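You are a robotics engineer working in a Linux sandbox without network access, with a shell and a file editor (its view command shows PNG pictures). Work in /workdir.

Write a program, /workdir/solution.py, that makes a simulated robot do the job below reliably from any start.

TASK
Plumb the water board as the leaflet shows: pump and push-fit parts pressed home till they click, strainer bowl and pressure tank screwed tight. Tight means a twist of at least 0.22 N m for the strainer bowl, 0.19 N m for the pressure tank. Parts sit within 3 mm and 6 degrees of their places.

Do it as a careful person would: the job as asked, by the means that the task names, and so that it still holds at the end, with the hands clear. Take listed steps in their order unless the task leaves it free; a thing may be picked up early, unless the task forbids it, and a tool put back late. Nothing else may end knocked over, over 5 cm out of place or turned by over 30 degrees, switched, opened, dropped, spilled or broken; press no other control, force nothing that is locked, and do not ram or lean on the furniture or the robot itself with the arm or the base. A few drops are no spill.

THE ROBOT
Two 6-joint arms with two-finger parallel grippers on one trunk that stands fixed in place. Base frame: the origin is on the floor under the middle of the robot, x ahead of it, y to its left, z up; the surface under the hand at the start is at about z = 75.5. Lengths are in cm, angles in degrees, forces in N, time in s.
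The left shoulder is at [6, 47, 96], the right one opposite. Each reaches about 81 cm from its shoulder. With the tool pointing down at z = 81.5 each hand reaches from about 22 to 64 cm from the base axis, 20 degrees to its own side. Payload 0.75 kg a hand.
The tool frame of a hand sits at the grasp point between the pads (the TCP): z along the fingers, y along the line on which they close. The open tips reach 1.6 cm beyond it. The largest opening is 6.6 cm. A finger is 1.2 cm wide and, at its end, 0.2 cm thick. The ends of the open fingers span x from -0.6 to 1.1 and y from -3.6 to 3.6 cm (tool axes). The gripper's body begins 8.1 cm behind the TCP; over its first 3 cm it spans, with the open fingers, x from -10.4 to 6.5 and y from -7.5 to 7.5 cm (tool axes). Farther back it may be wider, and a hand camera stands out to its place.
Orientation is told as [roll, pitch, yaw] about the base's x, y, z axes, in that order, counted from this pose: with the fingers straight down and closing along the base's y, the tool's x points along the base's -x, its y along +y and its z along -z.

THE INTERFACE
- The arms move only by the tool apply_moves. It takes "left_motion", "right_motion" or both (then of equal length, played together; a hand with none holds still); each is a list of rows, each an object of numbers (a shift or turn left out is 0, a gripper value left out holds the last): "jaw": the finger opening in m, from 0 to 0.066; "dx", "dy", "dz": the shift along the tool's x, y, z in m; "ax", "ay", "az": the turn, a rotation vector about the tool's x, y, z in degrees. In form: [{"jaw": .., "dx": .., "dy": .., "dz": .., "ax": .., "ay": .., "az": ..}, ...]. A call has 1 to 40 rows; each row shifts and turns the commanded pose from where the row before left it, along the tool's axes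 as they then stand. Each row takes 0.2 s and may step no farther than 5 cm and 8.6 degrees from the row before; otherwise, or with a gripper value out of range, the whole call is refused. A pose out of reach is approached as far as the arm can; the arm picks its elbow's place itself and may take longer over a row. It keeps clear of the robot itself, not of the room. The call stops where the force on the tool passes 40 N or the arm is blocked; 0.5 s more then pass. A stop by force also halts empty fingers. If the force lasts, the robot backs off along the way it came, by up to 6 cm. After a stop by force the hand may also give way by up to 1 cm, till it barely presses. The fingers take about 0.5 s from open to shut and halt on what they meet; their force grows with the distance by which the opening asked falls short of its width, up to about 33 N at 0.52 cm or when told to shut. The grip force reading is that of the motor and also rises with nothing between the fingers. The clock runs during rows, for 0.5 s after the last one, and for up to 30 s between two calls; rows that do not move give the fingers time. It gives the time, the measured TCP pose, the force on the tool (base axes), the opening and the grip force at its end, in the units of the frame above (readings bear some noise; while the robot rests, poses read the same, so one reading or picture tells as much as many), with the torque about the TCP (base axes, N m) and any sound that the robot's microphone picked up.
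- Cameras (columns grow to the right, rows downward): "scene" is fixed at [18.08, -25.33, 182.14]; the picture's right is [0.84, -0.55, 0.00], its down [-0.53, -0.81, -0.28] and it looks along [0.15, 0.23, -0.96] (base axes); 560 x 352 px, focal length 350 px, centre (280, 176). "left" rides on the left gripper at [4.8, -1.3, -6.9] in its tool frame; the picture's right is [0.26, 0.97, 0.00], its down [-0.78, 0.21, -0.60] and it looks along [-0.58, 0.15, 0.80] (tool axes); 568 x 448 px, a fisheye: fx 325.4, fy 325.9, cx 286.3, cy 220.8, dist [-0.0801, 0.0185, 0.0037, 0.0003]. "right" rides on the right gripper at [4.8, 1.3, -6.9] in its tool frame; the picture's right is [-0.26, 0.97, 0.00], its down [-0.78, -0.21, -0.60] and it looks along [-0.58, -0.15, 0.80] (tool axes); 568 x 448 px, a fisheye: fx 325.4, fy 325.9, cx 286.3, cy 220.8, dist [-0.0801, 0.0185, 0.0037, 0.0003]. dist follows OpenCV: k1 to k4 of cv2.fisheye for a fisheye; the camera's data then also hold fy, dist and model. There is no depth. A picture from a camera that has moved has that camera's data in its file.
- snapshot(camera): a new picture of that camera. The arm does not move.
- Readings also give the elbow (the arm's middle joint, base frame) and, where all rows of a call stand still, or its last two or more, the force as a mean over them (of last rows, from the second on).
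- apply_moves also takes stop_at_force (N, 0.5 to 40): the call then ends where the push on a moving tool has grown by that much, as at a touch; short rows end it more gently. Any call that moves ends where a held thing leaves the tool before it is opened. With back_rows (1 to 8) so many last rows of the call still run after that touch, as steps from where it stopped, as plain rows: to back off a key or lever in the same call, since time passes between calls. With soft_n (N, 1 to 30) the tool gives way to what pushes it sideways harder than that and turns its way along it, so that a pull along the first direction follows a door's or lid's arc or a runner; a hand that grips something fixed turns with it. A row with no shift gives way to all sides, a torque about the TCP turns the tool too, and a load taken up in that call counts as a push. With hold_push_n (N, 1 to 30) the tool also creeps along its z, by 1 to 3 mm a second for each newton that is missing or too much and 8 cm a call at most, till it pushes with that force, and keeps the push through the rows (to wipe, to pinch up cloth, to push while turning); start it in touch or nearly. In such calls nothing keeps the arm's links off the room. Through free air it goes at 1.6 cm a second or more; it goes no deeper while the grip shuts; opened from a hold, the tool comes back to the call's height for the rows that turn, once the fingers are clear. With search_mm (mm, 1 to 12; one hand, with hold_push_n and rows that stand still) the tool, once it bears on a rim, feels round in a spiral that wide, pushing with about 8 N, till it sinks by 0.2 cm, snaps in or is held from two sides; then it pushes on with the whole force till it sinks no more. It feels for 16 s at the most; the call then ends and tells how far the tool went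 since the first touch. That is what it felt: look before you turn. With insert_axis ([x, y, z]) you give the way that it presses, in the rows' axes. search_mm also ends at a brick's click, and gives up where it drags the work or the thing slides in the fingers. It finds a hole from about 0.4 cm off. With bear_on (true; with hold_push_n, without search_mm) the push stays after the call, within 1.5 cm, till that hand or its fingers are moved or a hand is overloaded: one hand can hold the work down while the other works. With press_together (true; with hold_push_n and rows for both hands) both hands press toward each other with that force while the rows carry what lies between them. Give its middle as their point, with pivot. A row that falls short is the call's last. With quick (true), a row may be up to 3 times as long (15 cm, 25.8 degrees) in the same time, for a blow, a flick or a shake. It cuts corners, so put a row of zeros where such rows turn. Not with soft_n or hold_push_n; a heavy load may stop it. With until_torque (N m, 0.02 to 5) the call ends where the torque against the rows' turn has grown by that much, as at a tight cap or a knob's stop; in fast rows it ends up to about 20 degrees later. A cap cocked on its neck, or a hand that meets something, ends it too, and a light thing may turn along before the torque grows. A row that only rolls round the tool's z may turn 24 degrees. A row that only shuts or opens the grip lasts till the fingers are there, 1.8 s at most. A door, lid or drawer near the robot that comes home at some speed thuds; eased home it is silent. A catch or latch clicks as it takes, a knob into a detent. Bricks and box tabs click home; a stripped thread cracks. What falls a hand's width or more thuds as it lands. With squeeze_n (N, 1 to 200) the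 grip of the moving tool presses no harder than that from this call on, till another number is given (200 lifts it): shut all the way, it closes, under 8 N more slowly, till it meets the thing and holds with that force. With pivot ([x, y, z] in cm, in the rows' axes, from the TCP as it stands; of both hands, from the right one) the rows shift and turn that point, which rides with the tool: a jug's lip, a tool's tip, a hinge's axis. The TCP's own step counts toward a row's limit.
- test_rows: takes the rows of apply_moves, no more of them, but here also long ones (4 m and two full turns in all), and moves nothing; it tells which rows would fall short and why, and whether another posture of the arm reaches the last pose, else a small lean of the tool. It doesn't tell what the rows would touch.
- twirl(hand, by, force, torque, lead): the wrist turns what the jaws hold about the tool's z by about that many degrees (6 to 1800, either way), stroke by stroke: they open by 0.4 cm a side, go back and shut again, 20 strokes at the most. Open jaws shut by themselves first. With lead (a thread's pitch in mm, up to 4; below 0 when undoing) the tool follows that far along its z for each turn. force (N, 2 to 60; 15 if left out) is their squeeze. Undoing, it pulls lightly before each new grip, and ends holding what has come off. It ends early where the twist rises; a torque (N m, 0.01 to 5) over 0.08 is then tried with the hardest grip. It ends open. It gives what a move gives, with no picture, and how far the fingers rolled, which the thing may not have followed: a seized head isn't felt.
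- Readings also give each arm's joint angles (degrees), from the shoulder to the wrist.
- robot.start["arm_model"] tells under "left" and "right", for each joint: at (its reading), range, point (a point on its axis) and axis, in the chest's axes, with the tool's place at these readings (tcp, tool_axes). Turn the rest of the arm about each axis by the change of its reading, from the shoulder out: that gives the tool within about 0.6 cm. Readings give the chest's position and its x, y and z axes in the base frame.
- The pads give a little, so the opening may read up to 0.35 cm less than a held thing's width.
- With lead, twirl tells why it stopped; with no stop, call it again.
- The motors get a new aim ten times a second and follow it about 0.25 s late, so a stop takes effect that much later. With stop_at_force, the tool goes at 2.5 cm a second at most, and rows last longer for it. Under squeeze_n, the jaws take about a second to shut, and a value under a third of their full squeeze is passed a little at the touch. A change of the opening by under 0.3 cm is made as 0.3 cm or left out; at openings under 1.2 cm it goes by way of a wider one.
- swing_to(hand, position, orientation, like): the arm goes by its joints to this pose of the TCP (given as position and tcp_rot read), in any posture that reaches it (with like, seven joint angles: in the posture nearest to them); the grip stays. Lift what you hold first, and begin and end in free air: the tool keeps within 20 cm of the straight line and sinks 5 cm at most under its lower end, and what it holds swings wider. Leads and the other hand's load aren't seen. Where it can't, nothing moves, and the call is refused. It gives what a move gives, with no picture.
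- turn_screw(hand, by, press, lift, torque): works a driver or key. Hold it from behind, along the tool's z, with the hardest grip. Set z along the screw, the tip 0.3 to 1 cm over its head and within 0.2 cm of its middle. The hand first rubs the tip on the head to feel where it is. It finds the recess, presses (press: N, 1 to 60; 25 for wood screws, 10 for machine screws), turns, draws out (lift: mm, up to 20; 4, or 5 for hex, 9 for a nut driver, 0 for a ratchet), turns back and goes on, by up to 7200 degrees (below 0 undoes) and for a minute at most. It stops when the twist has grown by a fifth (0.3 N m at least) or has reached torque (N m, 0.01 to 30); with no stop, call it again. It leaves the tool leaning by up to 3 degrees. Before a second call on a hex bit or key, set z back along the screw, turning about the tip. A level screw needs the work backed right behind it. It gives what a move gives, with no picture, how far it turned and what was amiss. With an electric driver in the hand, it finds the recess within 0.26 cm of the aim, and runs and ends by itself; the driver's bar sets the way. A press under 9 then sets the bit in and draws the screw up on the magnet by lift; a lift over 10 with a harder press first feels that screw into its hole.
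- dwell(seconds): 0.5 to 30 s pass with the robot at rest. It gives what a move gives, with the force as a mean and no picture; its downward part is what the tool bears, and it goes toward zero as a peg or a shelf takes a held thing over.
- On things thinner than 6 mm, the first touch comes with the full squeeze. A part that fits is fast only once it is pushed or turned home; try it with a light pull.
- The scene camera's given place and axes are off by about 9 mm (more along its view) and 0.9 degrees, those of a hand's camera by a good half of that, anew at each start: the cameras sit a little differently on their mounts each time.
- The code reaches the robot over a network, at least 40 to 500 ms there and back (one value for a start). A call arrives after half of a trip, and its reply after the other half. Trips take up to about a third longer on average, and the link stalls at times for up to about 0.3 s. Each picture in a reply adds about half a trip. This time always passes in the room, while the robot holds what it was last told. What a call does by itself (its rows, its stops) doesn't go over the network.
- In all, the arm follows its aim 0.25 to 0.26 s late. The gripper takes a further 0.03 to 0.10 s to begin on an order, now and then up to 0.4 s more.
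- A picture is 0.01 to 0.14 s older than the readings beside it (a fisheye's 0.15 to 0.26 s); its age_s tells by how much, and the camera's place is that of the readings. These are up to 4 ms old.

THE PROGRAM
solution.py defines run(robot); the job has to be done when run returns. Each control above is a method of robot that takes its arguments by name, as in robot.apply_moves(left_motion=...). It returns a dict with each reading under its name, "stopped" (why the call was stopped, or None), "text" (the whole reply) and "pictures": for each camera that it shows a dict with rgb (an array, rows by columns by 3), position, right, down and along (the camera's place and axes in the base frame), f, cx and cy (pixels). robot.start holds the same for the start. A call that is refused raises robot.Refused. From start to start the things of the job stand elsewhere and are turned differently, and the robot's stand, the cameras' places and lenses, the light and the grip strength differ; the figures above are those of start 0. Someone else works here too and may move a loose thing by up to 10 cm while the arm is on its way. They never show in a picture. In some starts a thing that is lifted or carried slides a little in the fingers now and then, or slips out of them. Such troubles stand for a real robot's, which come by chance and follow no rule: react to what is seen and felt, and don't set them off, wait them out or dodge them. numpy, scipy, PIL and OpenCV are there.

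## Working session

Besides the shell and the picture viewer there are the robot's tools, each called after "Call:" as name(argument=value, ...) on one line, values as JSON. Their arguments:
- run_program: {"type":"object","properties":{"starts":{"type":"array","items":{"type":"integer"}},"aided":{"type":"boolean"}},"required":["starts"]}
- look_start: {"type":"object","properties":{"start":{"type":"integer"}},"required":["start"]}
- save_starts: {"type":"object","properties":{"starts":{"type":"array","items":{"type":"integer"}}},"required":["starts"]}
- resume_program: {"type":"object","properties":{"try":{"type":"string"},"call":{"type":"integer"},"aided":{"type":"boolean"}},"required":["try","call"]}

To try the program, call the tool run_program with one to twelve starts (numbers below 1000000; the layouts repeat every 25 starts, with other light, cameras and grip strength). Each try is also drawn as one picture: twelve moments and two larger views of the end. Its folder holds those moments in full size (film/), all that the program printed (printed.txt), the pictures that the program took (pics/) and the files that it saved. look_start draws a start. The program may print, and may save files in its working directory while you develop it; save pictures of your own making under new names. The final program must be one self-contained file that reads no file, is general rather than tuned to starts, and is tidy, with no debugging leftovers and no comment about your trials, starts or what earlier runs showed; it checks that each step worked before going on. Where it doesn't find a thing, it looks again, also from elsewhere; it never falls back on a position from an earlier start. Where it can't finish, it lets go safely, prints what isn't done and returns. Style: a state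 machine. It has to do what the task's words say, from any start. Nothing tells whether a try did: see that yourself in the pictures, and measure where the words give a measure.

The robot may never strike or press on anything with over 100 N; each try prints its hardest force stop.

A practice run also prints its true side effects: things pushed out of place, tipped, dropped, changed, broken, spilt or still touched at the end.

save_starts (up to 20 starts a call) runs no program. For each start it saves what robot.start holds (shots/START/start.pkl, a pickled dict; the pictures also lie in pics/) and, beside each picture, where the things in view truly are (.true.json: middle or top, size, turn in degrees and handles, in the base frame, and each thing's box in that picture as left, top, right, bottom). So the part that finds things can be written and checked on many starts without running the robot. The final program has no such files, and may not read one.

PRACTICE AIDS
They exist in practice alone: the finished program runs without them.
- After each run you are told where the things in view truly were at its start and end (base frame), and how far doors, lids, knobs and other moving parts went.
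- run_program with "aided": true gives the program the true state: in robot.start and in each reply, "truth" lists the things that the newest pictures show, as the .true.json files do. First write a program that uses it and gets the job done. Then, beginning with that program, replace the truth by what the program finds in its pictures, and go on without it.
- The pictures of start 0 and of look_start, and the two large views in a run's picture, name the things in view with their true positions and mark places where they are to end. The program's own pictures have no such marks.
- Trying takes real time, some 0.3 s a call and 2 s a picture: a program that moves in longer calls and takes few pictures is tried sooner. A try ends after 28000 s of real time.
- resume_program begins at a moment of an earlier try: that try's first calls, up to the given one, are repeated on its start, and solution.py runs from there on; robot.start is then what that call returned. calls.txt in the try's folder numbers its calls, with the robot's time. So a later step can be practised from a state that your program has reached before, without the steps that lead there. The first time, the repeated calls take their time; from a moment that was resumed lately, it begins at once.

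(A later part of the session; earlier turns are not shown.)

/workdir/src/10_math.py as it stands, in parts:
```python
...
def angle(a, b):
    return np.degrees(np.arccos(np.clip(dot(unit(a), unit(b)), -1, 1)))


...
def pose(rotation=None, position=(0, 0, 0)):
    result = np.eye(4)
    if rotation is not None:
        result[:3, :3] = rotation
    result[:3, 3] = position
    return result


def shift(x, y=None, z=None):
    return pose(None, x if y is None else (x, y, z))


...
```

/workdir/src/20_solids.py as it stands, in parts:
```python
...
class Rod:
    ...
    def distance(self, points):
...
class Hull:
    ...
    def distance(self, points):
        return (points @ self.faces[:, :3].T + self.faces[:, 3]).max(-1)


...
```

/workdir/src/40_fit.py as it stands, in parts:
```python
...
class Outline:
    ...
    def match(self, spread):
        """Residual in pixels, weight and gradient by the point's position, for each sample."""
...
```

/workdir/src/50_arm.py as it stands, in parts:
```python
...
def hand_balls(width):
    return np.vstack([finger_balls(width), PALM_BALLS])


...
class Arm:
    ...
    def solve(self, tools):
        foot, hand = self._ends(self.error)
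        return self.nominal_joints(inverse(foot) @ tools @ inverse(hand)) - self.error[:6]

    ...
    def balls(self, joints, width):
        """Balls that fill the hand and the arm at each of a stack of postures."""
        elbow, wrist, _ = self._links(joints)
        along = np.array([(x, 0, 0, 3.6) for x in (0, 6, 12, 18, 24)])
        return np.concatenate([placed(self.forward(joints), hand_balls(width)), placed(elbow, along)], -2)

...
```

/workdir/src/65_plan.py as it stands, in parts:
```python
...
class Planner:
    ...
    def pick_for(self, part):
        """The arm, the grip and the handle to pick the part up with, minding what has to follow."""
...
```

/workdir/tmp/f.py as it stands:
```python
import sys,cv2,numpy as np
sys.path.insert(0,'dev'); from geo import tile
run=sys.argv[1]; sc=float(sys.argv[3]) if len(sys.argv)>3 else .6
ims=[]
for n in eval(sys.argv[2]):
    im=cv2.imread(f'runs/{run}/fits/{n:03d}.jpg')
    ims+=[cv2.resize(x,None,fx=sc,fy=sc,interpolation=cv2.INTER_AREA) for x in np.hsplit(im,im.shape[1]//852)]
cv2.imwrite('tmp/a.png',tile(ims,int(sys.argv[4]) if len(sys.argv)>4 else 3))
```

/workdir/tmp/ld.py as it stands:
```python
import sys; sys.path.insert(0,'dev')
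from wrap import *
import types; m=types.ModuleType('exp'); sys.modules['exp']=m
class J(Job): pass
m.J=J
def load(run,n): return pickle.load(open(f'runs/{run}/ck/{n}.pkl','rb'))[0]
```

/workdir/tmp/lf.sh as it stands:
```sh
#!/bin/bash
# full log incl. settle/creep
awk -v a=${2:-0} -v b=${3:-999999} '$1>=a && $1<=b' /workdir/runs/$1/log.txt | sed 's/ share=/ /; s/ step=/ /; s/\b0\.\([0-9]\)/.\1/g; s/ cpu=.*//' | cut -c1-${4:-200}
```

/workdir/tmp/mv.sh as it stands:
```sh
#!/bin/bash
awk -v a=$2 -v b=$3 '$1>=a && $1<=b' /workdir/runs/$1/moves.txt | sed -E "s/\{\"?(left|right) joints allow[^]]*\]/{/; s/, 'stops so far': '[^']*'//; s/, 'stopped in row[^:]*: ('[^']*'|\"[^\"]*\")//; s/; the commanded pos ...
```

```bash
cd /workdir && python3 tmp/pt.py 034 '[15,18,19,20,21,13]' tank 99 'swing|started|pulled|turned|the|TROUBLE|way' | cut -c1-110; grep -h "out of reach" runs/034_start*/moves.txt | sed -E "s/\{\"?(left|right) joints allow[^]]*\]/{/; s/F\[.*None//" | cut -c1-330 | awk 'NR%3==1'
```

```text
--- 15
1382 way lay 21.11 lean=85.12 w=5.51
1406 way fix 7.18 lean=39.88 w=5.47
1449 swing [(-45), (25)]
1450 started h=.61 [.09 -.10] t-.4,.1 F18,10,-10 Tz0.14 w=5.47
1451 pulled h=.66 [-.04 -.19] t-1.5,.4 F10,7,-28 Tz-.09 w=5.47
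1458 turned 70 h=.37 [-.09 .06] t-.3,-.0 F21,12,-7 Tz0.15 w=5.47
1464 turned 139 h=.38 [-.09 .06] t-.6,.1 F23,14,-9 Tz0.18 w=5.47
1471 turned 209 h=.35 [-.10 .06] t-.5,.1 F23,13,-8 Tz0.19 w=5.47
1476 turned 279 h=.38 [-.06 .10] t-.3,.0 F20,12,-9 Tz0.15 w=5.47
1481 turned 348 h=.34 [-.06 .07] t-.3,.1 F23,13,-8 Tz0.12 w=5.47
1487 turned 418 h=.39 [-.05 .08] t-.4,-.0 F23,14,-9 Tz0.14 w=5.47
1492 turned 487 h=.37 [-.07 .09] t-.6,.1 F21,12,-10 Tz0.16 w=5.47
1497 turned 557 h=.39 [-.11 .10] t-.5,.2 F22,12,-9 Tz0.17 w=5.47
1503 turned 626 h=.34 [-.07 .05] t-.5,.1 F20,11,-8 Tz0.16 w=5.47
1509 turned 695 h=.36 [-.07 .05] t-1.3,.2 F16,6,-7 Tz0.15 w=5.47
1515 turned 764 h=.35 [-.10 .08] t-1.0,.3 F15,8,-6 Tz0.20 w=5.47
1522 turned 833 h=.33 [-.07 .05] t-1.0,.2 F12,5,-5 Tz0.10 w=5.51
1527 turned 902 h=.36 [-.08 .09] t-.7,.3 F14,7,-5 Tz0.13 w=5.51
1532 turned 972 h=.33 [-.06 .09] t-.6,.2 F14,6,-5 Tz0.18 w=5.47
1538 in row 5 : the torque grew by the amount asked
1538 turned 1003 h=.33 [-.02 .07] t-.1,-.7 F-13,-3,-4 Tz-.68 w=5.47
1545 in row 3 : the torque grew by the amount asked
1545 turned 1006 h=.42 [.06 .00] t-.5,-1.1 F-15,-3,-4 Tz-.54 w=5.47
--- 18
1372 way fix 20.03 lean=69.63 w=5.46
1418 swing [(-70), (5)]
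1419 started h=.59 [-.02 -.04] t-.5,-.2 F4,-2,-9 Tz0.29 w=5.45
1420 pulled h=.65 [-.23 -.11] t-1.6,.3 F19,8,-26 Tz-.05 w=5.45
1425 turned 74 h=.24 [-.22 .04] t-.3,.1 F4,-2,-11 Tz0.24 w=5.46
1432 turned 148 h=.22 [-.20 .06] t-.4,.1 F-3,-6,-9 Tz0.34 w=5.47
1437 turned 222 h=.27 [-.20 .04] t-.6,.1 F-5,-7,-9 Tz0.32 w=5.47
1442 turned 295 h=.20 [-.20 .05] t-.7,.2 F-10,-10,-7 Tz0.35 w=5.48
1447 turned 369 h=.26 [-.19 .04] t-.3,.1 F-6,-8,-9 Tz0.32 w=5.50
1452 turned 443 h=.23 [-.16 .04] t-.8,-.1 F-7,-8,-8 Tz0.32 w=5.50
1457 turned 517 h=.25 [-.17 .08] t-.4,.1 F-13,-12,-5 Tz0.40 w=5.47
1462 turned 591 h=.23 [-.19 .01] t-1.1,.1 F-12,-10,-3 Tz0.20 w=5.47
1468 turned 664 h=.23 [-.20 .03] t-.9,.2 F-9,-7,-3 Tz0.06 w=5.45
1474 turned 738 h=.22 [-.20 .01] t-.6,.1 F-10,-10,-7 Tz0.37 w=5.45
1479 turned 812 h=.24 [-.19 .04] t-.6,.1 F-11,-11,-7 Tz0.34 w=5.45
1484 turned 886 h=.22 [-.21 .02] t-.6,.2 F-11,-11,-6 Tz0.34 w=5.46
1491 turned 959 h=.25 [-.24 .02] t-.8,.2 F-8,-9,-8 Tz0.32 w=5.46
1496 in row 10 : the torque grew by the amount asked
1496 turned 1015 h=.32 [-.16 -.02] t-.9,-.5 F-3,5,-0 Tz-.67 w=5.46
1503 in row 3 : the torque grew by the amount asked
1503 turned 1018 h=.47 [.01 -.22] t-.8,-.7 F-9,2,2 Tz-.67 w=5.47
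--- 19
1288 way lay 23.65 lean=133.03 w=5.54
1305 way fix 8.19 lean=39.98 w=5.42
1402 swing [(-10), (35)]
1403 started h=.56 [-.09 -.13] t-.2,.1 F6,-0,-1 Tz0.35 w=5.42
1404 pulled h=.61 [-.21 -.25] t-.9,.6 F9,8,-18 Tz-.41 w=5.42
1409 turned 46 h=.45 [.20 .03] t0.5,-.3 F22,16,-12 Tz0.26 w=5.38
1414 turned 91 h=.48 [.22 .03] t0.6,-.3 F22,14,-9 Tz0.39 w=5.42
1421 turned 137 h=.48 [.18 .01] t0.4,-.3 F30,20,-13 Tz0.36 w=5.42
1426 turned 183 h=.45 [.16 -.02] t0.0,-.2 F23,15,-10 Tz0.27 w=5.42
1431 turned 229 h=.47 [.19 .00] t0.5,-.3 F24,16,-10 Tz0.37 w=5.42
1436 turned 274 h=.48 [.16 -.01] t0.3,-.2 F28,20,-13 Tz0.31 w=5.42
1441 turned 320 h=.46 [.16 .03] t0.5,-.2 F27,18,-11 Tz0.36 w=5.42
1447 turned 366 h=.41 [.16 -.02] t0.2,-.3 F24,16,-10 Tz0.37 w=5.42
1452 turned 412 h=.46 [.22 .02] t0.4,-.3 F24,17,-10 Tz0.41 w=5.42
1457 turned 458 h=.48 [.20 .04] t0.7,-.4 F29,20,-11 Tz0.33 w=5.38
1463 turned 504 h=.48 [.20 .00] t0.4,-.3 F29,21,-12 Tz0.32 w=5.42
1469 TROUBLE in row 7 : limit at 40 N
1488 swing [(-60), (55)]
1489 turned 60 h=.28 [.06 -.11] t-.1,.3 F-20,-23,0 Tz0.21 w=5.46
1495 turned 175 h=.41 [.18 -.34] t-.1,-.2 F-17,-20,0 Tz0.16 w=5.46
1502 turned 291 h=.39 [.22 -.31] t-.2,-.1 F-22,-24,0 Tz0.18 w=5.46
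1509 turned 406 h=.45 [.20 -.29] t-.3,.1 F-14,-20,1 Tz0.18 w=5.42
1516 in row 13 : the torque grew by the amount asked
1516 turned 484 h=.48 [.07 -.34] t-.6,-1.6 F9,11,8 Tz-.44 w=5.50
1523 in row 3 : the torque grew by the amount asked
1523 turned 491 h=.44 [-.12 -.17] t-1.1,.6 F8,10,6 Tz-.45 w=5.42
--- 20
1293 way lay 22.58 lean=97.45 w=5.45
1312 way fix 8.25 lean=39.44 w=5.48
1430 swing [(-105), (20)]
1431 TROUBLE the right arm fell short
1436 way fix 16.69 lean=57.89 w=5.45
1444 way fix 17.03 lean=57.62 w=5.45
1459 swing [(-50), (0)]
1460 started h=.64 [.00 .01] t-.1,-.4 F7,12,3 Tz-.40 w=5.45
1461 pulled h=.66 [-.08 -.01] t-.1,-.1 F10,11,-17 Tz-.19 w=5.45
1468 turned 50 h=.40 [-.25 -.04] t-.1,1.2 F-16,-26,-0 Tz0.33 w=5.45
1475 in row 6 : the torque grew by the amount asked
1475 turned 83 h=.39 [.04 -.09] t-.1,-.1 F10,15,3 Tz-.36 w=5.45
1482 in row 6 : the torque grew by the amount asked
1482 turned 103 h=.36 [.08 -.07] t-.1,-.3 F12,18,3 Tz-.33 w=5.45
1495 turned 154 h=.37 [-.09 -.11] t-.1,.6 F-13,-25,0 Tz0.36 w=5.45
1502 turned 205 h=.40 [-.12 -.07] t-.1,.6 F-15,-25,0 Tz0.49 w=5.45
1509 turned 255 h=.40 [-.02 -.14] t-.0,-.1 F-13,-24,0 Tz0.46 w=5.48
1515 in row 7 : the torque grew by the amount asked
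1515 turned 302 h=.38 [.07 -.12] t-.0,-.3 F16,23,3 Tz-.56 w=5.45
1527 turned 352 h=.38 [-.11 -.09] t-.1,.5 F-13,-24,0 Tz0.42 w=5.45
1532 turned 402 h=.39 [-.01 -.13] t-.1,-.0 F-14,-23,-0 Tz0.37 w=5.48
1537 turned 452 h=.37 [-.08 -.13] t-.1,.2 F-13,-24,1 Tz0.34 w=5.45
1542 turned 502 h=.37 [-.05 -.11] t-.1,.3 F-13,-24,1 Tz0.39 w=5.45
1547 turned 552 h=.38 [-.05 -.10] t-.1,.2 F-12,-23,0 Tz0.40 w=5.48
1552 turned 602 h=.40 [-.07 -.08] t-.0,.3 F-12,-23,0 Tz0.37 w=5.48
1557 turned 652 h=.40 [-.03 -.07] t0.0,.3 F-12,-23,-1 Tz0.40 w=5.45
1562 turned 701 h=.37 [-.08 -.11] t-.1,.3 F0,-8,2 Tz0.07 w=5.45
1567 turned 751 h=.37 [-.09 -.11] t-.1,.5 F-13,-25,0 Tz0.34 w=5.45
1572 turned 801 h=.36 [-.05 -.13] t-.1,.1 F-13,-23,-1 Tz0.36 w=5.45
1577 turned 851 h=.39 [-.06 -.07] t0.1,.3 F-13,-23,0 Tz0.37 w=5.45
1582 turned 901 h=.39 [-.09 -.08] t-.0,.4 F-12,-23,0 Tz0.38 w=5.45
1587 turned 951 h=.39 [-.08 -.14] t-.1,.2 F-12,-24,0 Tz0.40 w=5.48
1593 turned 1001 h=.39 [-.02 -.11] t0.0,.1 F-14,-24,1 Tz0.35 w=5.45
1598 turned 1050 h=.38 [-.10 -.05] t0.1,.6 F-12,-23,0 Tz0.43 w=5.45
1603 in row 5 : the torque grew by the amount asked
1603 turned 1075 h=.37 [.12 -.20] t-.8,-.4 F9,14,2 Tz-.65 w=5.48
1609 in row 3 : the torque grew by the amount asked
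1609 turned 1078 h=.44 [.03 -.14] t-.9,-.3 F5,13,2 Tz-.65 w=5.45
--- 21
1354 way fix 10.90 lean=49.94 w=5.45
1438 TROUBLE the tank does not go in
1441 way fix 10.85 lean=50.84 w=5.44
1503 swing [(-60), (25)]
1504 started h=1.00 [.31 .24] t0.7,-.0 F14,2,-5 Tz0.26 w=5.44
1505 pulled h=2.17 [.64 .54] t1.5,.1 F2,-0,-8 Tz0.15 w=5.44
1517 swing [(-60), (25)]
1518 started h=1.04 [.31 .17] t0.7,-.1 F12,3,-7 Tz0.29 w=5.44
1519 pulled h=2.11 [.51 .46] t1.4,.1 F1,-1,-8 Tz-.03 w=5.44
1536 TROUBLE the tank does not go in
1539 way fix 11.30 lean=51.65 w=5.44
1586 swing [(-85), (0)]
1587 started h=.70 [.31 .39] t1.3,1.8 F-7,-13,5 Tz0.50 w=5.44
1588 pulled h=.74 [.26 .56] t2.2,3.1 F31,19,-11 Tz-.08 w=5.44
1595 turned 85 h=.35 [.05 .57] t3.5,4.1 F-22,-15,16 Tz0.15 w=5.50
1602 turned 169 h=.28 [-.16 .83] t3.2,6.4 F-22,-19,12 Tz0.20 w=5.46
1609 in row 11 : the torque grew by the amount asked
1609 turned 242 h=.37 [-.32 .77] t2.9,6.4 F15,14,4 Tz-.33 w=5.48
1616 in row 6 : the torque grew by the amount asked
1616 turned 257 h=.51 [-.29 -.25] t-2.2,1.5 F18,15,4 Tz-.30 w=5.47
1629 turned 341 h=.46 [.02 .31] t0.9,.6 F-10,-20,0 Tz0.51 w=5.48
1636 turned 424 h=.42 [-.01 .22] t0.3,.5 F-8,-14,0 Tz0.57 w=5.48
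1643 turned 509 h=.39 [.02 .22] t0.6,.9 F-10,-15,1 Tz0.51 w=5.48
1650 turned 593 h=.40 [-.01 .20] t0.6,.8 F-8,-13,2 Tz0.51 w=5.50
1655 turned 678 h=.38 [.02 .25] t0.9,1.1 F-9,-12,3 Tz0.47 w=5.47
1660 turned 762 h=.39 [.00 .27] t1.0,1.2 F-9,-14,1 Tz0.50 w=5.47
1665 turned 846 h=.41 [.00 .27] t0.7,1.2 F-8,-14,1 Tz0.52 w=5.44
1670 turned 929 h=.39 [-.04 .27] t0.8,1.2 F-6,-13,1 Tz0.55 w=5.47
1675 turned 1013 h=.40 [-.03 .28] t1.0,1.3 F-6,-12,1 Tz0.54 w=5.47
1680 turned 1097 h=.36 [-.05 .27] t0.7,1.3 F-6,-13,1 Tz0.54 w=5.47
1686 turned 1182 h=.40 [.01 .24] t0.7,.9 F-7,-14,0 Tz0.53 w=5.48
1691 turned 1265 h=.40 [-.06 .33] t0.9,1.6 F-7,-13,0 Tz0.51 w=5.47
1696 turned 1349 h=.43 [-.02 .29] t1.1,1.2 F-5,-14,0 Tz0.53 w=5.47
1702 turned 1434 h=.41 [.00 .24] t0.6,.9 F-10,-15,1 Tz0.45 w=5.44
1707 turned 1518 h=.41 [.04 .26] t1.1,1.2 F-10,-16,1 Tz0.44 w=5.47
1713 turned 1602 h=.39 [-.00 .24] t0.6,1.0 F-9,-14,1 Tz0.49 w=5.47
1720 in row 8 : the torque grew by the amount asked
1720 turned 1656 h=.37 [.04 .03] t-.0,-.0 F10,11,3 Tz-.55 w=5.47
1727 in row 4 : the torque grew by the amount asked
1727 turned 1666 h=.36 [.14 -.08] t-.8,-.7 F11,11,5 Tz-.66 w=5.44
--- 13
1391 way lay 22.99 lean=96.90 w=5.47
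1412 way fix 7.79 lean=40.00 w=5.47
1533 TROUBLE the tank does not go in
1536 way fix 14.93 lean=48.42 w=5.44
1658 TROUBLE the tank does not go in
1663 way fix 18.87 lean=60.97 w=5.44
1684 swing [(-40), (5)]
1685 started h=.64 [.08 -.07] t-.3,-.2 F17,10,-8 Tz0.27 w=5.44
1686 pulled h=1.24 [.02 -.20] t-.9,.0 F5,4,-8 Tz0.00 w=5.44
1698 swing [(-40), (5)]
1699 started h=.53 [-.00 -.22] t-.6,-.1 F9,4,-3 Tz0.33 w=5.44
1700 pulled h=.58 [-.13 -.36] t-1.5,.1 F11,10,-17 Tz0.00 w=5.44
1706 turned 45 h=.38 [.05 -.02] t-.4,-.1 F17,12,-9 Tz0.28 w=5.41
1711 turned 90 h=.38 [.10 -.01] t0.1,-.2 F17,12,-10 Tz0.22 w=5.44
1716 turned 136 h=.39 [.10 -.02] t-.2,-.1 F15,10,-8 Tz0.25 w=5.38
1721 turned 181 h=.37 [.10 -.03] t-.3,-.1 F12,6,-6 Tz0.27 w=5.44
1728 turned 227 h=.40 [.05 -.05] t-.4,-.1 F22,15,-12 Tz0.24 w=5.41
1733 turned 272 h=.40 [.09 -.04] t-.3,-.1 F13,7,-7 Tz0.26 w=5.44
1738 turned 317 h=.39 [.09 -.03] t-.3,-.1 F13,6,-7 Tz0.34 w=5.44
1743 turned 363 h=.38 [.10 -.04] t-.2,-.2 F15,10,-8 Tz0.31 w=5.44
1748 turned 408 h=.38 [.09 -.05] t-.4,-.1 F17,13,-9 Tz0.27 w=5.44
1754 turned 454 h=.38 [.06 -.04] t-.2,-.1 F22,16,-10 Tz0.22 w=5.41
1760 turned 499 h=.39 [.05 -.03] t-.1,-.2 F26,21,-12 Tz0.29 w=5.44
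1767 turned 544 h=.37 [.07 -.04] t-.4,-.1 F17,12,-8 Tz0.28 w=5.44
1772 turned 590 h=.37 [.11 -.06] t-.4,-.1 F13,9,-7 Tz0.29 w=5.44
1777 turned 636 h=.38 [.08 -.06] t-.4,-.2 F22,16,-11 Tz0.26 w=5.38
1782 turned 681 h=.40 [.11 -.02] t-.1,-.2 F18,12,-7 Tz0.24 w=5.44
1787 turned 726 h=.37 [.06 -.08] t-.6,-.0 F17,10,-9 Tz0.27 w=5.41
1792 turned 772 h=.38 [.10 -.02] t-.2,-.1 F17,10,-8 Tz0.28 w=5.44
1797 turned 818 h=.40 [.08 -.02] t-.3,-.2 F22,15,-10 Tz0.27 w=5.41
1802 turned 863 h=.39 [.12 -.03] t0.0,-.2 F22,15,-9 Tz0.24 w=5.44
1808 turned 909 h=.37 [.07 -.02] t0.0,-.1 F20,16,-9 Tz0.26 w=5.44
1813 turned 954 h=.40 [.07 -.03] t-.1,-.1 F26,19,-13 Tz0.30 w=5.38
1818 turned 999 h=.39 [.11 -.05] t-.4,-.2 F21,15,-10 Tz0.29 w=5.44
1824 in row 7 : the torque grew by the amount asked
1824 turned 1036 h=.38 [.21 .01] t-.5,-1.3 F0,7,-5 Tz-.58 w=5.44
1837 TROUBLE in row 5 : limit at 40 N
1375 left 20 t628.0 [30.17, 8.06, 80.67]  {'left hand out of reach, approached as far as the arm can': "row 1 (row 1: the arm would meet the robot's body; short by 1.9 cm and 4.0 degrees)", "left joints allow a turn about the tool's z of": [20.0, -80.0], 'stops so far': '7, the hardest at 40 N'}
1401 left 9 t660.3 [30.02, 8.35, 80.54]  {'left hand out of reach, approached as far as the arm can': "row 1 (row 1: the arm would meet the robot's body; short by 0.5 cm and 1.0 degrees)", "left joints allow a turn about the tool's z of": [0.0, -80.0], 'stops so far': '7, the hardest at 40 N'}
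1430 left 2 t709.2 [24.22, 11.69, 84.62]  {'left hand out of reach, approached as far as the arm can': "row 1 (row 1: the arm would meet the robot's body; short by 2.7 cm and 3.0 degrees)", "left joints allow a turn about the tool's z of": [10.0, -30.0], 'stops so far': '7, the hardest at 40 N'}
1353 left 4 t641.4 [43.81, 4.7, 82.51]  {'left hand out of reach, approached as far as the arm can': 'row 1 (row 1: the arm would meet the other arm; short by 0.4 cm and 1.0 degrees)', "left joints allow a turn about the tool's z of": [50.0, -210.0], 'stops so far': '1, the hardest at 40 N'}
1704 left 11 t1198.5 [55.25, -8.86, 81.92]  {'left hand out of reach, approached as far as the arm can': 'row 7 (row 7: joint 2 at its end (1 is at the shoulder); short by 0.6 cm and 1.0 degrees)', "left joints allow a turn about the tool's z of": [150.0, -190.0], 'stops so far': '1, the hardest at 40 N'}
1852 left 5 t1536.5 [55.93, -7.8, 83.24]  {'left hand out of reach, approached as far as the arm can': 'row 3 (row 3: joint 2 at its end (1 is at the shoulder); short by 0.6 cm and 1.0 degrees)', "left joints allow a turn about the tool's z of": [150.0, -190.0]}
1624 left 12 t944.6 [51.41, -3.14, 88.81]  {'left hand out of reach, approached as far as the arm can': 'row 5 (row 5: the arm would meet the other arm; short by 0.5 cm and 0.0 degrees)', "left joints allow a turn about the tool's z of": [10.0, 0.0], 'the right forearm leant on something, up to 5 N': '', 'stops so far': '8, the 
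```

```bash
cd /workdir && cat runs/034_start*/moves.txt | grep -o "'heard': '[a-z ]*'\|'the [a-z ]* leant[^']*'" | sort | uniq -c; R='way|dipped|in|F(13|24|32|36|40)|TROUBLE'; python3 tmp/pt.py 034 '[13,17,23]' 'long link' 11 "$R" | cut -c1-100; python3 tmp/pt.py 034 '[23,12]' 'short link' 12 "$R|gripped" | cut -c1-100; python3 tmp/pt.py 034 '[20]' 'stop' 14 "$R" | cut -c1-100
```

```text
    111 'heard': 'snap'
      1 'the right forearm leant on something, up to 11 N'
      2 'the right forearm leant on something, up to 5 N'
      1 'the right forearm leant on something, up to 6 N'
      1 'the right forearm leant on something, up to 7 N'
      1 'the right wrist leant on something, up to 22 N'
      1 'the right wrist leant on something, up to 23 N'
      1 'the right wrist leant on something, up to 24 N'
      1 'the right wrist leant on something, up to 25 N'
--- 13
1297 way fix 3.38 lean=30.51 w=1.02
1316 dipped h=1.07 [.94 -.22] t0.7,-.7 F4,-4,12 Tz0.18 w=1.02
1318 in h=.97 [.93 -.27] t0.4,-.8 F4,-3,12 Tz0.17 w=1.02
1319 F13 h=-.48 [.69 -1.07] t-1.4,.6 F-1,-8,12 Tz-.23 w=1.02
1321 TROUBLE the long link did not click
1324 way lay 15.31 lean=12.17 w=.77
1346 way fix 1.23 lean=15.01 w=1.02
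1360 dipped h=1.04 [.00 -.01] t0.0,-.0 F1,-3,6 Tz-.01 w=1.02
1364 in h=.29 [.06 -.04] t-.3,-.0 F1,2,12 Tz0.03 w=1.02
1365 F13 h=.27 [.09 .01] t-.1,-.3 F4,-4,22 Tz0.02 w=1.02
--- 17
1319 way pass 13.98 lean=89.87 w=1.04
1335 way fix 1.77 lean=14.87 w=1.04
1350 dipped h=.84 [.02 -.03] t0.0,.2 F2,-3,6 Tz-.04 w=1.04
1351 in h=.25 [.07 -.04] t-.1,-.2 F-4,5,4 Tz-.04 w=1.04
1352 F13 h=.16 [.04 -.00] t-.1,-.1 F7,-8,23 Tz0.04 w=1.04
1353 TROUBLE the long link did not click
1356 way fix 1.63 lean=10.45 w=1.04
1357 TROUBLE in row 2 : the held thing left the tool
1382 way fix 1.86 lean=13.93 w=1.04
1393 dipped h=.87 [.13 -.05] t-.0,-.2 F1,0,5 Tz0.00 w=1.04
1402 in h=.36 [.13 -.07] t0.0,-.3 F-1,-1,6 Tz0.04 w=1.04
--- 23
1496 way fix 2.99 lean=30.20 w=1.04
1517 dipped h=.85 [.24 .15] t0.7,-.5 F-1,-3,6 Tz0.06 w=1.04
1523 in h=.10 [.26 .09] t0.8,-.5 F5,4,7 Tz0.02 w=1.06
1524 F13 h=-.52 [-.10 -.22] t-.1,.3 F-2,-3,18 Tz-.13 w=1.01
1526 TROUBLE the long link did not click
1531 way lay 15.59 lean=8.49 w=.79
1559 way fix 1.22 lean=14.87 w=1.04
1571 dipped h=.95 [.09 -.10] t-.3,-.2 F4,-4,4 Tz0.00 w=1.04
1574 in h=.29 [.08 -.13] t-.5,-.3 F3,-3,6 Tz-.01 w=1.04
1575 F13 h=.23 [.03 -.01] t-.2,-.2 F-1,1,17 Tz-.01 w=1.04
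1577 F24 h=.15 [.03 -.01] t-.0,-.2 F6,-6,29 Tz-.10 w=1.04 s=snap
--- 23
1377 gripped  width=1.10 wanted=1.16 lean=58.68 tilt=33.99 q=25,66,44,-20,43,-123
1379 way pass 15.67 lean=58.89 w=1.07
1396 gripped  width=1.04 wanted=1.16 lean=35.53 tilt=59.48 q=39,19,88,67,57,0
1400 way fix 4.28 lean=33.53 w=1.04
1421 dipped h=.81 [-.42 -.89] t-1.0,-.6 F-1,-4,10 Tz-.07 w=.97
1431 in h=.61 [-.48 -1.10] t-1.3,-.6 F-12,4,12 Tz-.12 w=.96
1432 F13 h=-.06 [-.77 -.82] t0.1,-.2 F2,-8,13 Tz-.01 w=.90
1434 F24 h=-.10 [-.78 -.73] t0.3,-.1 F-2,-6,28 Tz-.10 w=.89
1435 TROUBLE the short link did not click
1438 way lay 18.15 lean=26.93 w=.88
1456 gripped  width=1.06 wanted=1.16 lean=41.41 tilt=41.44 q=-30,36,105,53,60,-85
1458 way fix 3.57 lean=41.32 w=1.06
--- 12
1287 gripped  width=1.07 wanted=1.16 lean=76.95 tilt=18.78 q=30,60,51,-3,52,-136
1289 way pass 13.94 lean=78.21 w=1.07
1306 gripped  width=1.04 wanted=1.16 lean=27.99 tilt=47.57 q=44,19,80,43,56,19
1310 way fix 2.13 lean=27.00 w=1.04
1324 TROUBLE in row 3 : limit at 40 N
1327 way fix 2.97 lean=34.30 w=1.04
1339 TROUBLE in row 2 : the held thing left the tool
1375 TROUBLE the left arm fell short
1399 TROUBLE the left arm fell short
--- 20
1629 way pass 17.24 lean=96.79 w=1.06
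1649 way fix 3.58 lean=20.00 w=1.65
1666 dipped h=1.02 [.01 .05] t0.3,-.4 F-11,-10,3 Tz0.03 w=1.65
1670 in h=.28 [-.01 .04] t0.1,-.0 F-12,-9,5 Tz-.01 w=1.65
1671 F13 h=.24 [.02 .04] t-.0,-.3 F8,6,20 Tz0.03 w=1.65
1673 F24 h=.16 [-.01 .03] t0.1,-.1 F2,2,28 Tz0.01 w=1.65
1675 TROUBLE the stop did not click
1678 way fix 3.60 lean=18.76 w=1.65
1695 dipped h=.93 [.02 .05] t-.1,.1 F-2,-2,5 Tz-.02 w=1.65
1698 in h=.30 [.05 .05] t0.1,-.1 F-8,-4,7 Tz-.01 w=1.65
1699 F13 h=.28 [.04 .02] t-.2,-.3 F-7,-4,18 Tz0.01 w=1.65
1701 F24 h=.18 [.06 .02] t-.3,-.4 F2,3,30 Tz0.07 w=1.65
1703 TROUBLE the stop did not click
1706 way fix 3.51 lean=16.56 w=1.65
```

```bash
cd /workdir && grep -l "leant" runs/034_start*/moves.txt | tr '\n' ' '; grep "leant" runs/034_start*/moves.txt | sed -E 's/runs.034_start//; s/moves.txt://; s/F\[.*(the [a-z]* [a-z]* leant[^N]*N).*/\1/' | cut -c1-120; tmp/lf.sh 034_start13 1301 1317 130 | grep -v anchor; tmp/lf.sh 034_start23 1408 1421 130 | grep -v anchor;  tmp/lf.sh 034_start12 1316 1324 130 | grep -v anchor
```

```text
runs/034_start22/moves.txt runs/034_start23/moves.txt 22/1348 right 25 t653.1 [56.23, -8.14, 85.66] the right wrist leant on something, up to 25 N
22/1349 right 2 t654.3 [56.23, -8.14, 85.65] the right wrist leant on something, up to 24 N
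22/1350 left 2 t655.5 [46.7, -3.28, 84.36] the right wrist leant on something, up to 23 N
22/1351 left 14 t659.0 [43.93, -2.7, 85.97] the right wrist leant on something, up to 22 N
23/1620 right 25 t939.9 [60.78, -11.77, 86.36] the right forearm leant on something, up to 11 N
23/1621 right 10 t940.9 [60.77, -11.77, 86.36] the right forearm leant on something, up to 7 N
23/1622 right 2 t941.9 [60.78, -11.77, 86.36] the right forearm leant on something, up to 6 N
23/1623 left 2 t943.0 [51.43, -3.15, 88.89] the right forearm leant on something, up to 5 N
23/1624 left 12 t944.6 [51.41, -3.14, 88.81] the right forearm leant on something, up to 5 N
1301 spot .52 n=102 [-.39 -1.27 -.18 .08 -.01 .04] pic=49 err=[.12 .20 .04] tilt 1.8/1
1301 == enter long link t=567.80
1302 settle miss=[-.20 -.21 -.78] tilt=1.02 strain=[-.12 1.86 -.46 .08 .22 -.04] trim=[.00 -.00 -.16 .24 -.04 -.12]
1303 settle miss=[-.05 -.10 -.51] tilt=.56 strain=[-.03 1.45 -.33 -.17 .26 .30] trim=[.00 .13 -.18 .13 -.04 -.06]
1306 spot .49 n=104 [-.02 -.64 .13 .04 .05 .07] pic=52 err=[.10 .12 .05] tilt .7/1
1307 settle miss=[.01 .16 -.03] tilt=.16 strain=[.00 1.39 -.90 -.22 .46 .40] trim=[.03 .22 -.19 .04 -.04 -.02]
1308 settle miss=[.07 .12 .02] tilt=.21 strain=[.17 1.27 -.52 -.22 .16 .31] trim=[.05 .27 -.29 -.02 -.04 .04]
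1309 settle miss=[.04 .02 .05] tilt=.11 strain=[.10 1.21 -.47 -.09 -.14 .25] trim=[.05 .30 -.36 -.03 .01 .08]
1309 over 0 h=1.95 xy=[-.04 -.02] tilt=[.02 -.06 .10] F=[-12.90 -21.60 .50] T=[-.06 .07 .04] w=1.02 s=
1310 creep mark=0 miss=[-.44 -.03 -.70] F=[2.20 -2.00 9.30] lag=1.75
1311 creep mark=-.15 miss=[-.45 -.02 -.84] F=[-8.80 -18.50 7.80] lag=1.75
1312 creep mark=-.30 miss=[-.45 -.02 -.99] F=[-7.30 -16.40 8.70] lag=1.75
1313 creep mark=-.45 miss=[-.59 -.03 -1.14] F=[-10.00 -20.70 9.70] lag=1.75
1314 creep mark=-.60 miss=[-.78 .20 -.87] F=[-10.40 -21.50 7.50] lag=1.75
1315 creep mark=-.75 miss=[-.79 .26 -.93] F=[-13.70 -26.50 7.80] lag=1.75
1316 creep mark=-.90 miss=[-.94 .22 -1.07] F=[3.90 -4.30 11.90] lag=1.75
1316 dipped h=1.07 xy=[.94 -.22] tilt=[.68 -.72 -.53] F=[3.90 -4.30 11.90] T=[-.11 .31 .18] w=1.02 s=
1316 == press long link t=587.00
1317 creep mark=.42 miss=[-.81 .34 -.39] F=[-9.80 -21.20 3.70] lag=1.77
1409 spot .70 n=125 [-.04 -.08 .14 -.00 .01 .02] pic=61 err=[.61 .25 .02] tilt .5/1
1410 settle miss=[.17 -.15 .10] tilt=.46 strain=[.13 1.27 -.18 -.00 -.33 .01] trim=[-.01 -.21 .12 .10 -.17 -.05]
1411 settle miss=[.02 .04 -.23] tilt=.09 strain=[.11 1.26 -.22 .06 -.43 -.15] trim=[-.01 -.16 .16 .10 -.24 -.05]
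1411 over 0 h=2.23 xy=[-.02 -.04] tilt=[-.04 -.03 -.07] F=[-17.30 14.10 .70] T=[.12 .03 -.03] w=1.03 s=
1412 creep mark=0 miss=[-.05 .12 -.76] F=[1.00 -1.00 9.10] lag=1.90
1413 creep mark=-.15 miss=[.05 .25 -.78] F=[6.20 -5.30 10.00] lag=1.90
1414 creep mark=-.30 miss=[.06 .28 -.95] F=[-7.50 3.70 8.20] lag=1.90
1415 creep mark=-.45 miss=[.08 .52 -1.00] F=[-7.40 3.90 8.90] lag=1.90
1416 creep mark=-.60 miss=[.11 .54 -1.13] F=[.10 -2.70 8.80] lag=1.90
1417 creep mark=-.75 miss=[.13 .54 -1.25] F=[-.60 -2.40 9.50] lag=1.90
1418 creep mark=-.90 miss=[.12 .54 -1.37] F=[-8.80 4.00 10.20] lag=1.90
1419 creep mark=-1.05 miss=[.14 .56 -1.51] F=[-8.10 2.60 10.50] lag=1.90
1420 creep mark=-1.20 miss=[.21 .66 -1.54] F=[-.80 -2.40 10.70] lag=1.90
1421 creep mark=-1.35 miss=[.42 .89 -1.26] F=[-.70 -3.50 10.00] lag=1.90
1421 dipped h=.81 xy=[-.42 -.89] tilt=[-1.04 -.56 -.59] F=[-.70 -3.50 10.00] T=[.14 .21 -.07] w=.97 s=
1421 == press short link t=654.50
1316 settle miss=[-.71 .44 -1.75] tilt=2.15 strain=[.37 1.92 .87 -.33 .41 .24] trim=[.06 .48 .06 .19 .06 -.23]
1319 spot .74 n=117 [.49 6.62 -2.67 -.47 .06 .09] pic=66 err=[.06 .20 .03] tilt 5.7/6
1320 settle miss=[-1.81 .04 -2.46] tilt=3.06 strain=[1.35 2.50 1.58 .30 .14 .32] trim=[.16 .83 .25 .16 .18 -.35]
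1321 settle miss=[-1.98 -.33 -2.25] tilt=3.09 strain=[1.12 2.12 .90 .93 .70 -.04] trim=[.58 1.24 .51 .52 .37 -.44]
1322 settle miss=[-1.96 -.49 -2.18] tilt=2.77 strain=[1.16 2.11 .94 .77 .42 .15] trim=[1.02 1.66 .78 .81 .45 -.30]
1323 settle miss=[-1.92 -.62 -2.12] tilt=2.64 strain=[1.12 2.12 .88 1.02 .24 .30] trim=[1.44 2.07 1.03 1.22 .44 -.25]
1324 TROUBLE the left arm stopped in row 3 (left hand): the force on the tool passed its limit at 40 N (the readings are from afte
1324 == recover short link t=547.60
```

```bash
cd /workdir && cat runs/034_start*/moves.txt | grep "stopped in" | grep -c heard; cat runs/034_start*/moves.txt | grep -c "limit at"; ls runs/034_start16; python3 - <<'EOF'
import re,glob
for d in sorted(glob.glob('/workdir/runs/034_start*')):
    on=False; out=[]; last=None
    for l in open(d+'/log.txt'):
        m=re.match(r' *(\d+) == (\w+) (.*?) t=',l)
        if m: on=m[3]=='bowl'; continue
        if not on: continue
        m=re.match(r' *\d+ (dipped|started|pulled) h=(\S+)',l)
        if m: out.append(m[1][0]+m[2])
        m=re.match(r' *\d+ turned (\d+).*T=\[\S+ \S+ (\S+)\] w=(\S+)',l)
        if m: out.append(f'{m[1]}/{m[2]}')
        if 'torque grew' in l: out.append('*')
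        if ' way ' in l: out.append('L'+l.split('lean=')[1][:2])
    print(d[-2:],' '.join(out[-17:]).replace('0.','.'))
EOF
```

```text
2
56
calls.txt
ck
film
film.png
fits
log.txt
moves.txt
pics
printed.txt
solution.py
12 L2. d.64 s.40 p.50 145/.15 465/.14 785/.13 * 856/-.44 * 861/-.43
13 L1. d.79 s.63 p.66 171/.09 491/.08 810/.07 * 838/-.27 * 859/-.36 * 862/-.31
14 L2. d.50 s.23 p.22 130/.03 455/.13 779/.33 * 784/-.34 * 793/-.26
15 d1.01 s.99 p2.28 d.92 s.97 p2.25 d.93 L13 d.96 s.87 p.99 171/.12 486/.18 * 783/-.23 * 787/-.48
16 L2. d.89 s.81 p.83 160/.05 * 427/-.09 490/.03 810/.05 * 859/-.31 * 866/-.16
17 d.41 s.35 p1.13 d.40 s.36 p1.33 L9. d.51 s.41 p.48 119/.09 439/.09 759/.15 * 780/.08 * 787/-.21
18 L2. L10 d.73 d.82 d.79 s.64 p.64 75/.10 325/.08 576/.06 * 815/-.36 * 818/-.38
19 L2. d.47 s.42 p.43 145/.05 465/.05 784/.49 * 786/-.29 * 792/-.03
20 L5. d.32 s.19 p.25 151/.10 466/.16 781/.12 * 891/-.36 * 894/-.38
21 s.81 p1.75 d.86 d.82 d1.15 d.92 d1.04 s1.03 p1.04 200/.19 400/.22 599/.18 799/-.04 * 890/-.26 * 900/-.32
22 L4. d.40 s.19 p.19 160/.15 480/.10 * 796/.04 * 798/-.25
23 L3. d.27 s.04 p.06 155/.16 475/.10 795/.13 * 861/-.37 * 867/-.11
```

```bash
cd /workdir && tmp/lf.sh 034_start14 1500 1512 150 | grep -v anchor | sed 's/handle=Handle//; s/axis=array([^)]*)//' ; tmp/mv.sh 034_start14 1508 1512 130; echo; tmp/lf.sh 034_start15 1551 1562 150 | grep -v anchor| sed 's/handle=Handle//; s/axis=array([^)]*)//'; tmp/mv.sh 034_start15 1558 1562 130; echo; tmp/lf.sh 034_start22 1470 1475 150;  tmp/mv.sh 034_start22 1473 1475 130
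```

```text
1502 == choose tank t=782.30
1502 == pick stop t=782.30
1502 take left (middle=(0, 0, .7), , diameter=np.float64(1.18), bite=.5, cost=np.float64(2.3657204954977775), use
1504 spot .91 n=38 [.03 -.02 1.02 -.00 -.09 -.15] pic=87 err=[.92 -1.60 -.15] tilt 90.0/90
1506 spot .96 n=42 [.05 -.03 -.14 -.05 -.06 .05] pic=88 err=[.88 -1.66 -.10] tilt 89.9/90
1506 settle miss=[.29 -1.27 -1.56] tilt=1.39 strain=[.76 3.05 -1.78 1.53 -.07 .15] trim=[.11 -.10 -.07 -.08 .25 -.83]
1507 settle miss=[-.25 -1.01 -1.65] tilt=1.41 strain=[.63 2.53 -.85 .88 -.58 .21] trim=[.33 .49 -.31 .26 .11 -.81]
1508 settle miss=[-.47 -.63 -1.72] tilt=1.89 strain=[.47 2.43 -.80 .51 .09 .44] trim=[.47 1.04 -.52 .44 .26 -.70]
1509 settle miss=[-.42 -.23 -1.72] tilt=1.88 strain=[.24 2.35 -.68 .48 .57 .31] trim=[.52 1.56 -.68 .61 .40 -.64]
1510 settle miss=[-.32 .11 -1.61] tilt=1.36 strain=[.09 2.18 -.40 .22 .23 -.06] trim=[.51 2.00 -.72 .67 .39 -.74]
1512 TROUBLE the left arm stopped in row 3 (left hand): the force on the tool passed its limit at 40 N (the readings are from after the stop); the com
1512 == recover stop t=796.20
1508 left 2 t791.6 [69.48, 30.85, 79.05] F[-17.7, 5.0, 23.3] T[0.63, 1.62, 0.03] w1.91 g0.2
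1509 left 2 t792.6 [69.44, 30.45, 79.04] F[-12.0, 3.1, 23.8] T[0.78, 1.72, -0.01] w1.91 g0.1
1510 left 2 t793.6 [69.34, 30.12, 78.95] F[-10.3, 1.8, 24.9] T[0.84, 2.04, 0.08] w1.91 g0.1
1511 left 2 t794.6 [69.4, 29.92, 78.91] F[-14.3, -0.1, 26.1] T[0.88, 1.97, 0.3] w1.91 g0.0
1512 left 3 t796.2 [69.36, 29.66, 78.85] F[12.4, -2.9, 4.1] T[0.22, 0.97, -0.04] w1.91 g0.0 stopped in row 3 (left hand): LIMIT 40

1551 spot .79 n=35 [.04 .13 -.50 -.09 .04 .13] pic=87 err=[-.18 .12 -.12] tilt 90.2/90
1551 settle miss=[.26 -.10 -.08] tilt=.80 strain=[.09 .86 -.29 .23 .72 -.22] trim=[-.04 .21 .16 .11 -.51 -.05]
1552 settle miss=[.07 -.01 .24] tilt=.29 strain=[-.16 1.04 -.46 .10 .57 -.13] trim=[-.05 .17 .09 .11 -.37 -.03]
1553 settle miss=[-.11 .02 .02] tilt=.32 strain=[-.19 .95 -.24 .30 .47 -.28] trim=[-.08 .17 .11 .21 -.28 -.08]
1554 creep mark=1.62 miss=[-.01 -.05 .13] F=[-18.60 .10 4.80] lag=.54
1555 creep mark=.72 miss=[.08 -.11 .11] F=[-19.60 -.10 4.40] lag=.54
1556 creep mark=0 miss=[.02 -.07 -.00] F=[-19.20 -.20 4.60] lag=.54
1556 settle miss=[.02 -.07 -.00] tilt=.27 strain=[.11 1.13 -.24 .33 .25 -.21] trim=[-.07 .07 .16 .56 -.23 -.38]
1557 gripped miss=[-.08 -.18 .18 -.00 .06 -.03] width=1.05 wanted=1.18 lean=130.00 tilt=39.97 q=[1.87 61.97 55.18 19.30 23.09 -32.40]
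1557 == lift stop t=1021.60
1558 == inspect stop t=1026.20
1559 spot .47 n=14 [1.42 -4.10 -.31 .32 .03 .22] pic=88 err=[-.21 .19 -.02] tilt 86.9/87
1559 spot .43 n=14 [7.60 -6.69 -.06 .22 .04 .23] pic=89 err=[-.31 .20 .02] tilt 86.0/87
1559 way pass 16.64 lean=130.18 w=1.05
1559 == hand_over stop t=1026.20
1561 spot .79 n=21 [-1.40 -.08 1.85 .16 .08 .34] pic=90 err=[-.35 .04 .10] tilt 104.4/103
1561 take right (middle=(0, 0, 2.65), , diameter=1.8, bite=.55, cost=0, use=0, slide=0, slant=(-15, 15), play=1.4
1562 TROUBLE the right arm stopped in row 3 (right hand): the force on the tool passed its limit at 48 N (the readings are from after the stop); the c
1562 == recover stop t=1033.20
1558 left 19 t1026.2 [74.83, 42.08, 79.84] F[18.3, 0.3, -8.3] T[-0.03, -0.35, 0.09] w1.05 g33.3
1560 left 18 t1031.3 [36.8, -0.35, 100.83] F[9.0, -9.4, -2.3] T[-0.13, -0.33, 0.15] w1.05 g33.1
1562 right 22 t1033.2 [55.52, -13.43, 88.64] F[15.5, 8.6, -2.0] T[0.05, 0.59, 0.29] w5.27 g32.1 stopped in row 3 (right hand): LIM

1470 creep mark=-.15 miss=[-.17 -.03 -.24] F=[2.00 .70 12.00] lag=1.88
1470 in h=.24 xy=[.17 .03] tilt=[-.32 -.14 .00] F=[2.00 .70 12.00] T=[.35 .18 -.10] w=4.05 s=
1471 F13 h=.07 xy=[.10 .03] tilt=[.20 -.07 -.39] F=[1.60 -.90 21.50] T=[-.10 .02 -.25] w=4.05 s=snap
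1474 == done gauge t=871.30
1474 == choose gauge t=871.30
1474 == pick green riser t=871.30
1474 take left handle=Handle(middle=(0, 0, 4.6), axis=array([0., 0., 1.]), diameter=1.18, bite=.9, cost=0, use=0, slide=.8, slant=(-4, 4), play=1.4) a
1475 TROUBLE the left arm stopped in row 2 (left hand): the force on the tool passed its limit at 40 N (the readings are from after the stop); the com
1475 == recover green riser t=873.20
1473 left 2 t868.7 [55.39, 1.37, 81.09] F[-5.3, 4.4, 2.6] T[-0.05, 0.02, 0.0] w5.13 g0.1
1474 left 9 t871.3 [54.63, 3.71, 82.0] F[20.6, -13.0, -6.5] T[0.16, 0.25, -0.26] w5.17 g0.9
1475 left 18 t873.2 [55.12, 4.56, 82.19] F[-5.3, 5.1, 2.2] T[0.2, 0.17, -0.19] w3.96 g0.2 stopped in row 2 (left hand): LIMIT 40 N
```

```bash
cd /workdir && cat > tmp/a1.py <<'EOF'
from ld import *
def near(job,arm,q,w,skip=()):
    B=arm.balls(q,w); out=[]
    for b in job.rig.bodies:
        if b.pose is None or b in skip: continue
        g=b.distance(B[:,:3],np.full(len(B),10.))-B[:,3]; k=g.argmin()
        if g[k]<2.5: out.append((round(g[k],2),b.name,k,(hand_balls(w)[k] if k<len(hand_balls(w)) else 'arm')))
    for o in sorted(out,key=lambda o:o[0])[:4]: print(o)
job=load('034_start14',1502); arm,g,h=job.planner.pick_for(job.part); p=job.part
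T=p.pose@g; print(T, angle(T[:3,2],-Z))
for back in (6.5,4.3,2.6,0): print(back); near(job,arm,arm.solve(T@shift(0,0,-back)),h.opening,[p])
T2=T@shift(0,0,-2.6); T2[:3,3]+=(.3,1,1.6); print('stuck'); near(job,arm,arm.solve(T2),h.opening,[p])
EOF
cd /workdir && PYTHONPATH=tmp python3 tmp/a1.py; python3 tmp/f.py 034_start14 '[87,88]' 0.7 2
```

```text
Traceback (most recent call last):
  File "/workdir/tmp/a1.py", line 1, in <module>
    from ld import *
  File "/workdir/tmp/ld.py", line 2, in <module>
    from wrap import *
  File "/workdir/dev/wrap.py", line 2, in <module>
    import S
  File "/workdir/dev/S.py", line 3, in <module>
    for _f in sorted(_g.glob('/workdir/src/*.py')): exec(compile(open(_f).read(),_f,'exec'))
                                                    ~~~~^^^^^^^^^^^^^^^^^^^^^^^^^^^^^^^^^^^^
  File "/workdir/src/00_head.py", line 16, in <module>
    import cv2
ModuleNotFoundError: No module named 'cv2'
```

View /workdir/tmp/a.png

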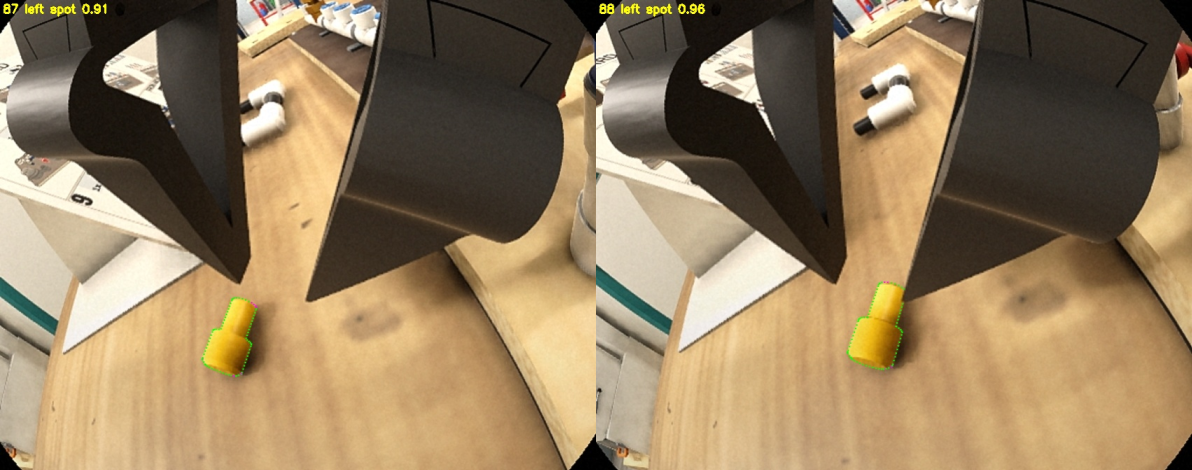

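```bash
cd /workdir && python3 tmp/a1.py; python3 - <<'EOF'
import cv2,glob
im=cv2.imread('/workdir/runs/034_start14/film.png'); print(im.shape)
print(sorted(glob.glob('/workdir/runs/034_start14/film/*')))
EOF
```

```text
[[ 0.47  0.74  0.48 71.14]
 [ 0.88 -0.4  -0.24 29.15]
 [ 0.02  0.54 -0.84 76.03]
 [ 0.    0.    0.    1.  ]] 32.57022554632752
6.5
4.3
(np.float64(0.85), 'blue valve', np.int64(54), array([ 0. , -5.7, -9.9,  2.4]))
2.6
(np.float64(-0.24), 'blue valve', np.int64(54), array([ 0. , -5.7, -9.9,  2.4]))
(np.float64(1.83), 'red valve', np.int64(54), array([ 0. , -5.7, -9.9,  2.4]))
0
(np.float64(0.12), 'blue valve', np.int64(54), array([ 0. , -5.7, -9.9,  2.4]))
(np.float64(1.57), 'red valve', np.int64(54), array([ 0. , -5.7, -9.9,  2.4]))
(np.float64(2.29), 'rack', np.int64(42), array([-1.22, -2.62, -5.2 ,  1.15]))
stuck
(np.float64(1.29), 'blue valve', np.int64(54), array([ 0. , -5.7, -9.9,  2.4]))
(1000, 1280, 3)
['/workdir/runs/034_start14/film/00_0s.png', '/workdir/runs/034_start14/film/01_50s.png', '/workdir/runs/034_start14/film/02_88s.png', '/workdir/runs/034_start14/film/03_141s.png', '/workdir/runs/034_start14/film/04_202s.png', '/workdir/runs/034_start14/film/05_327s.png', '/workdir/runs/034_start14/film/06_458s.png', '/workdir/runs/034_start14/film/07_668s.png', '/workdir/runs/034_start14/film/08_782s.png', '/workdir/runs/034_start14/film/09_971s.png', '/workdir/runs/034_start14/film/10_1140s.png', '/workdir/runs/034_start14/film/11_1349s.png']
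```

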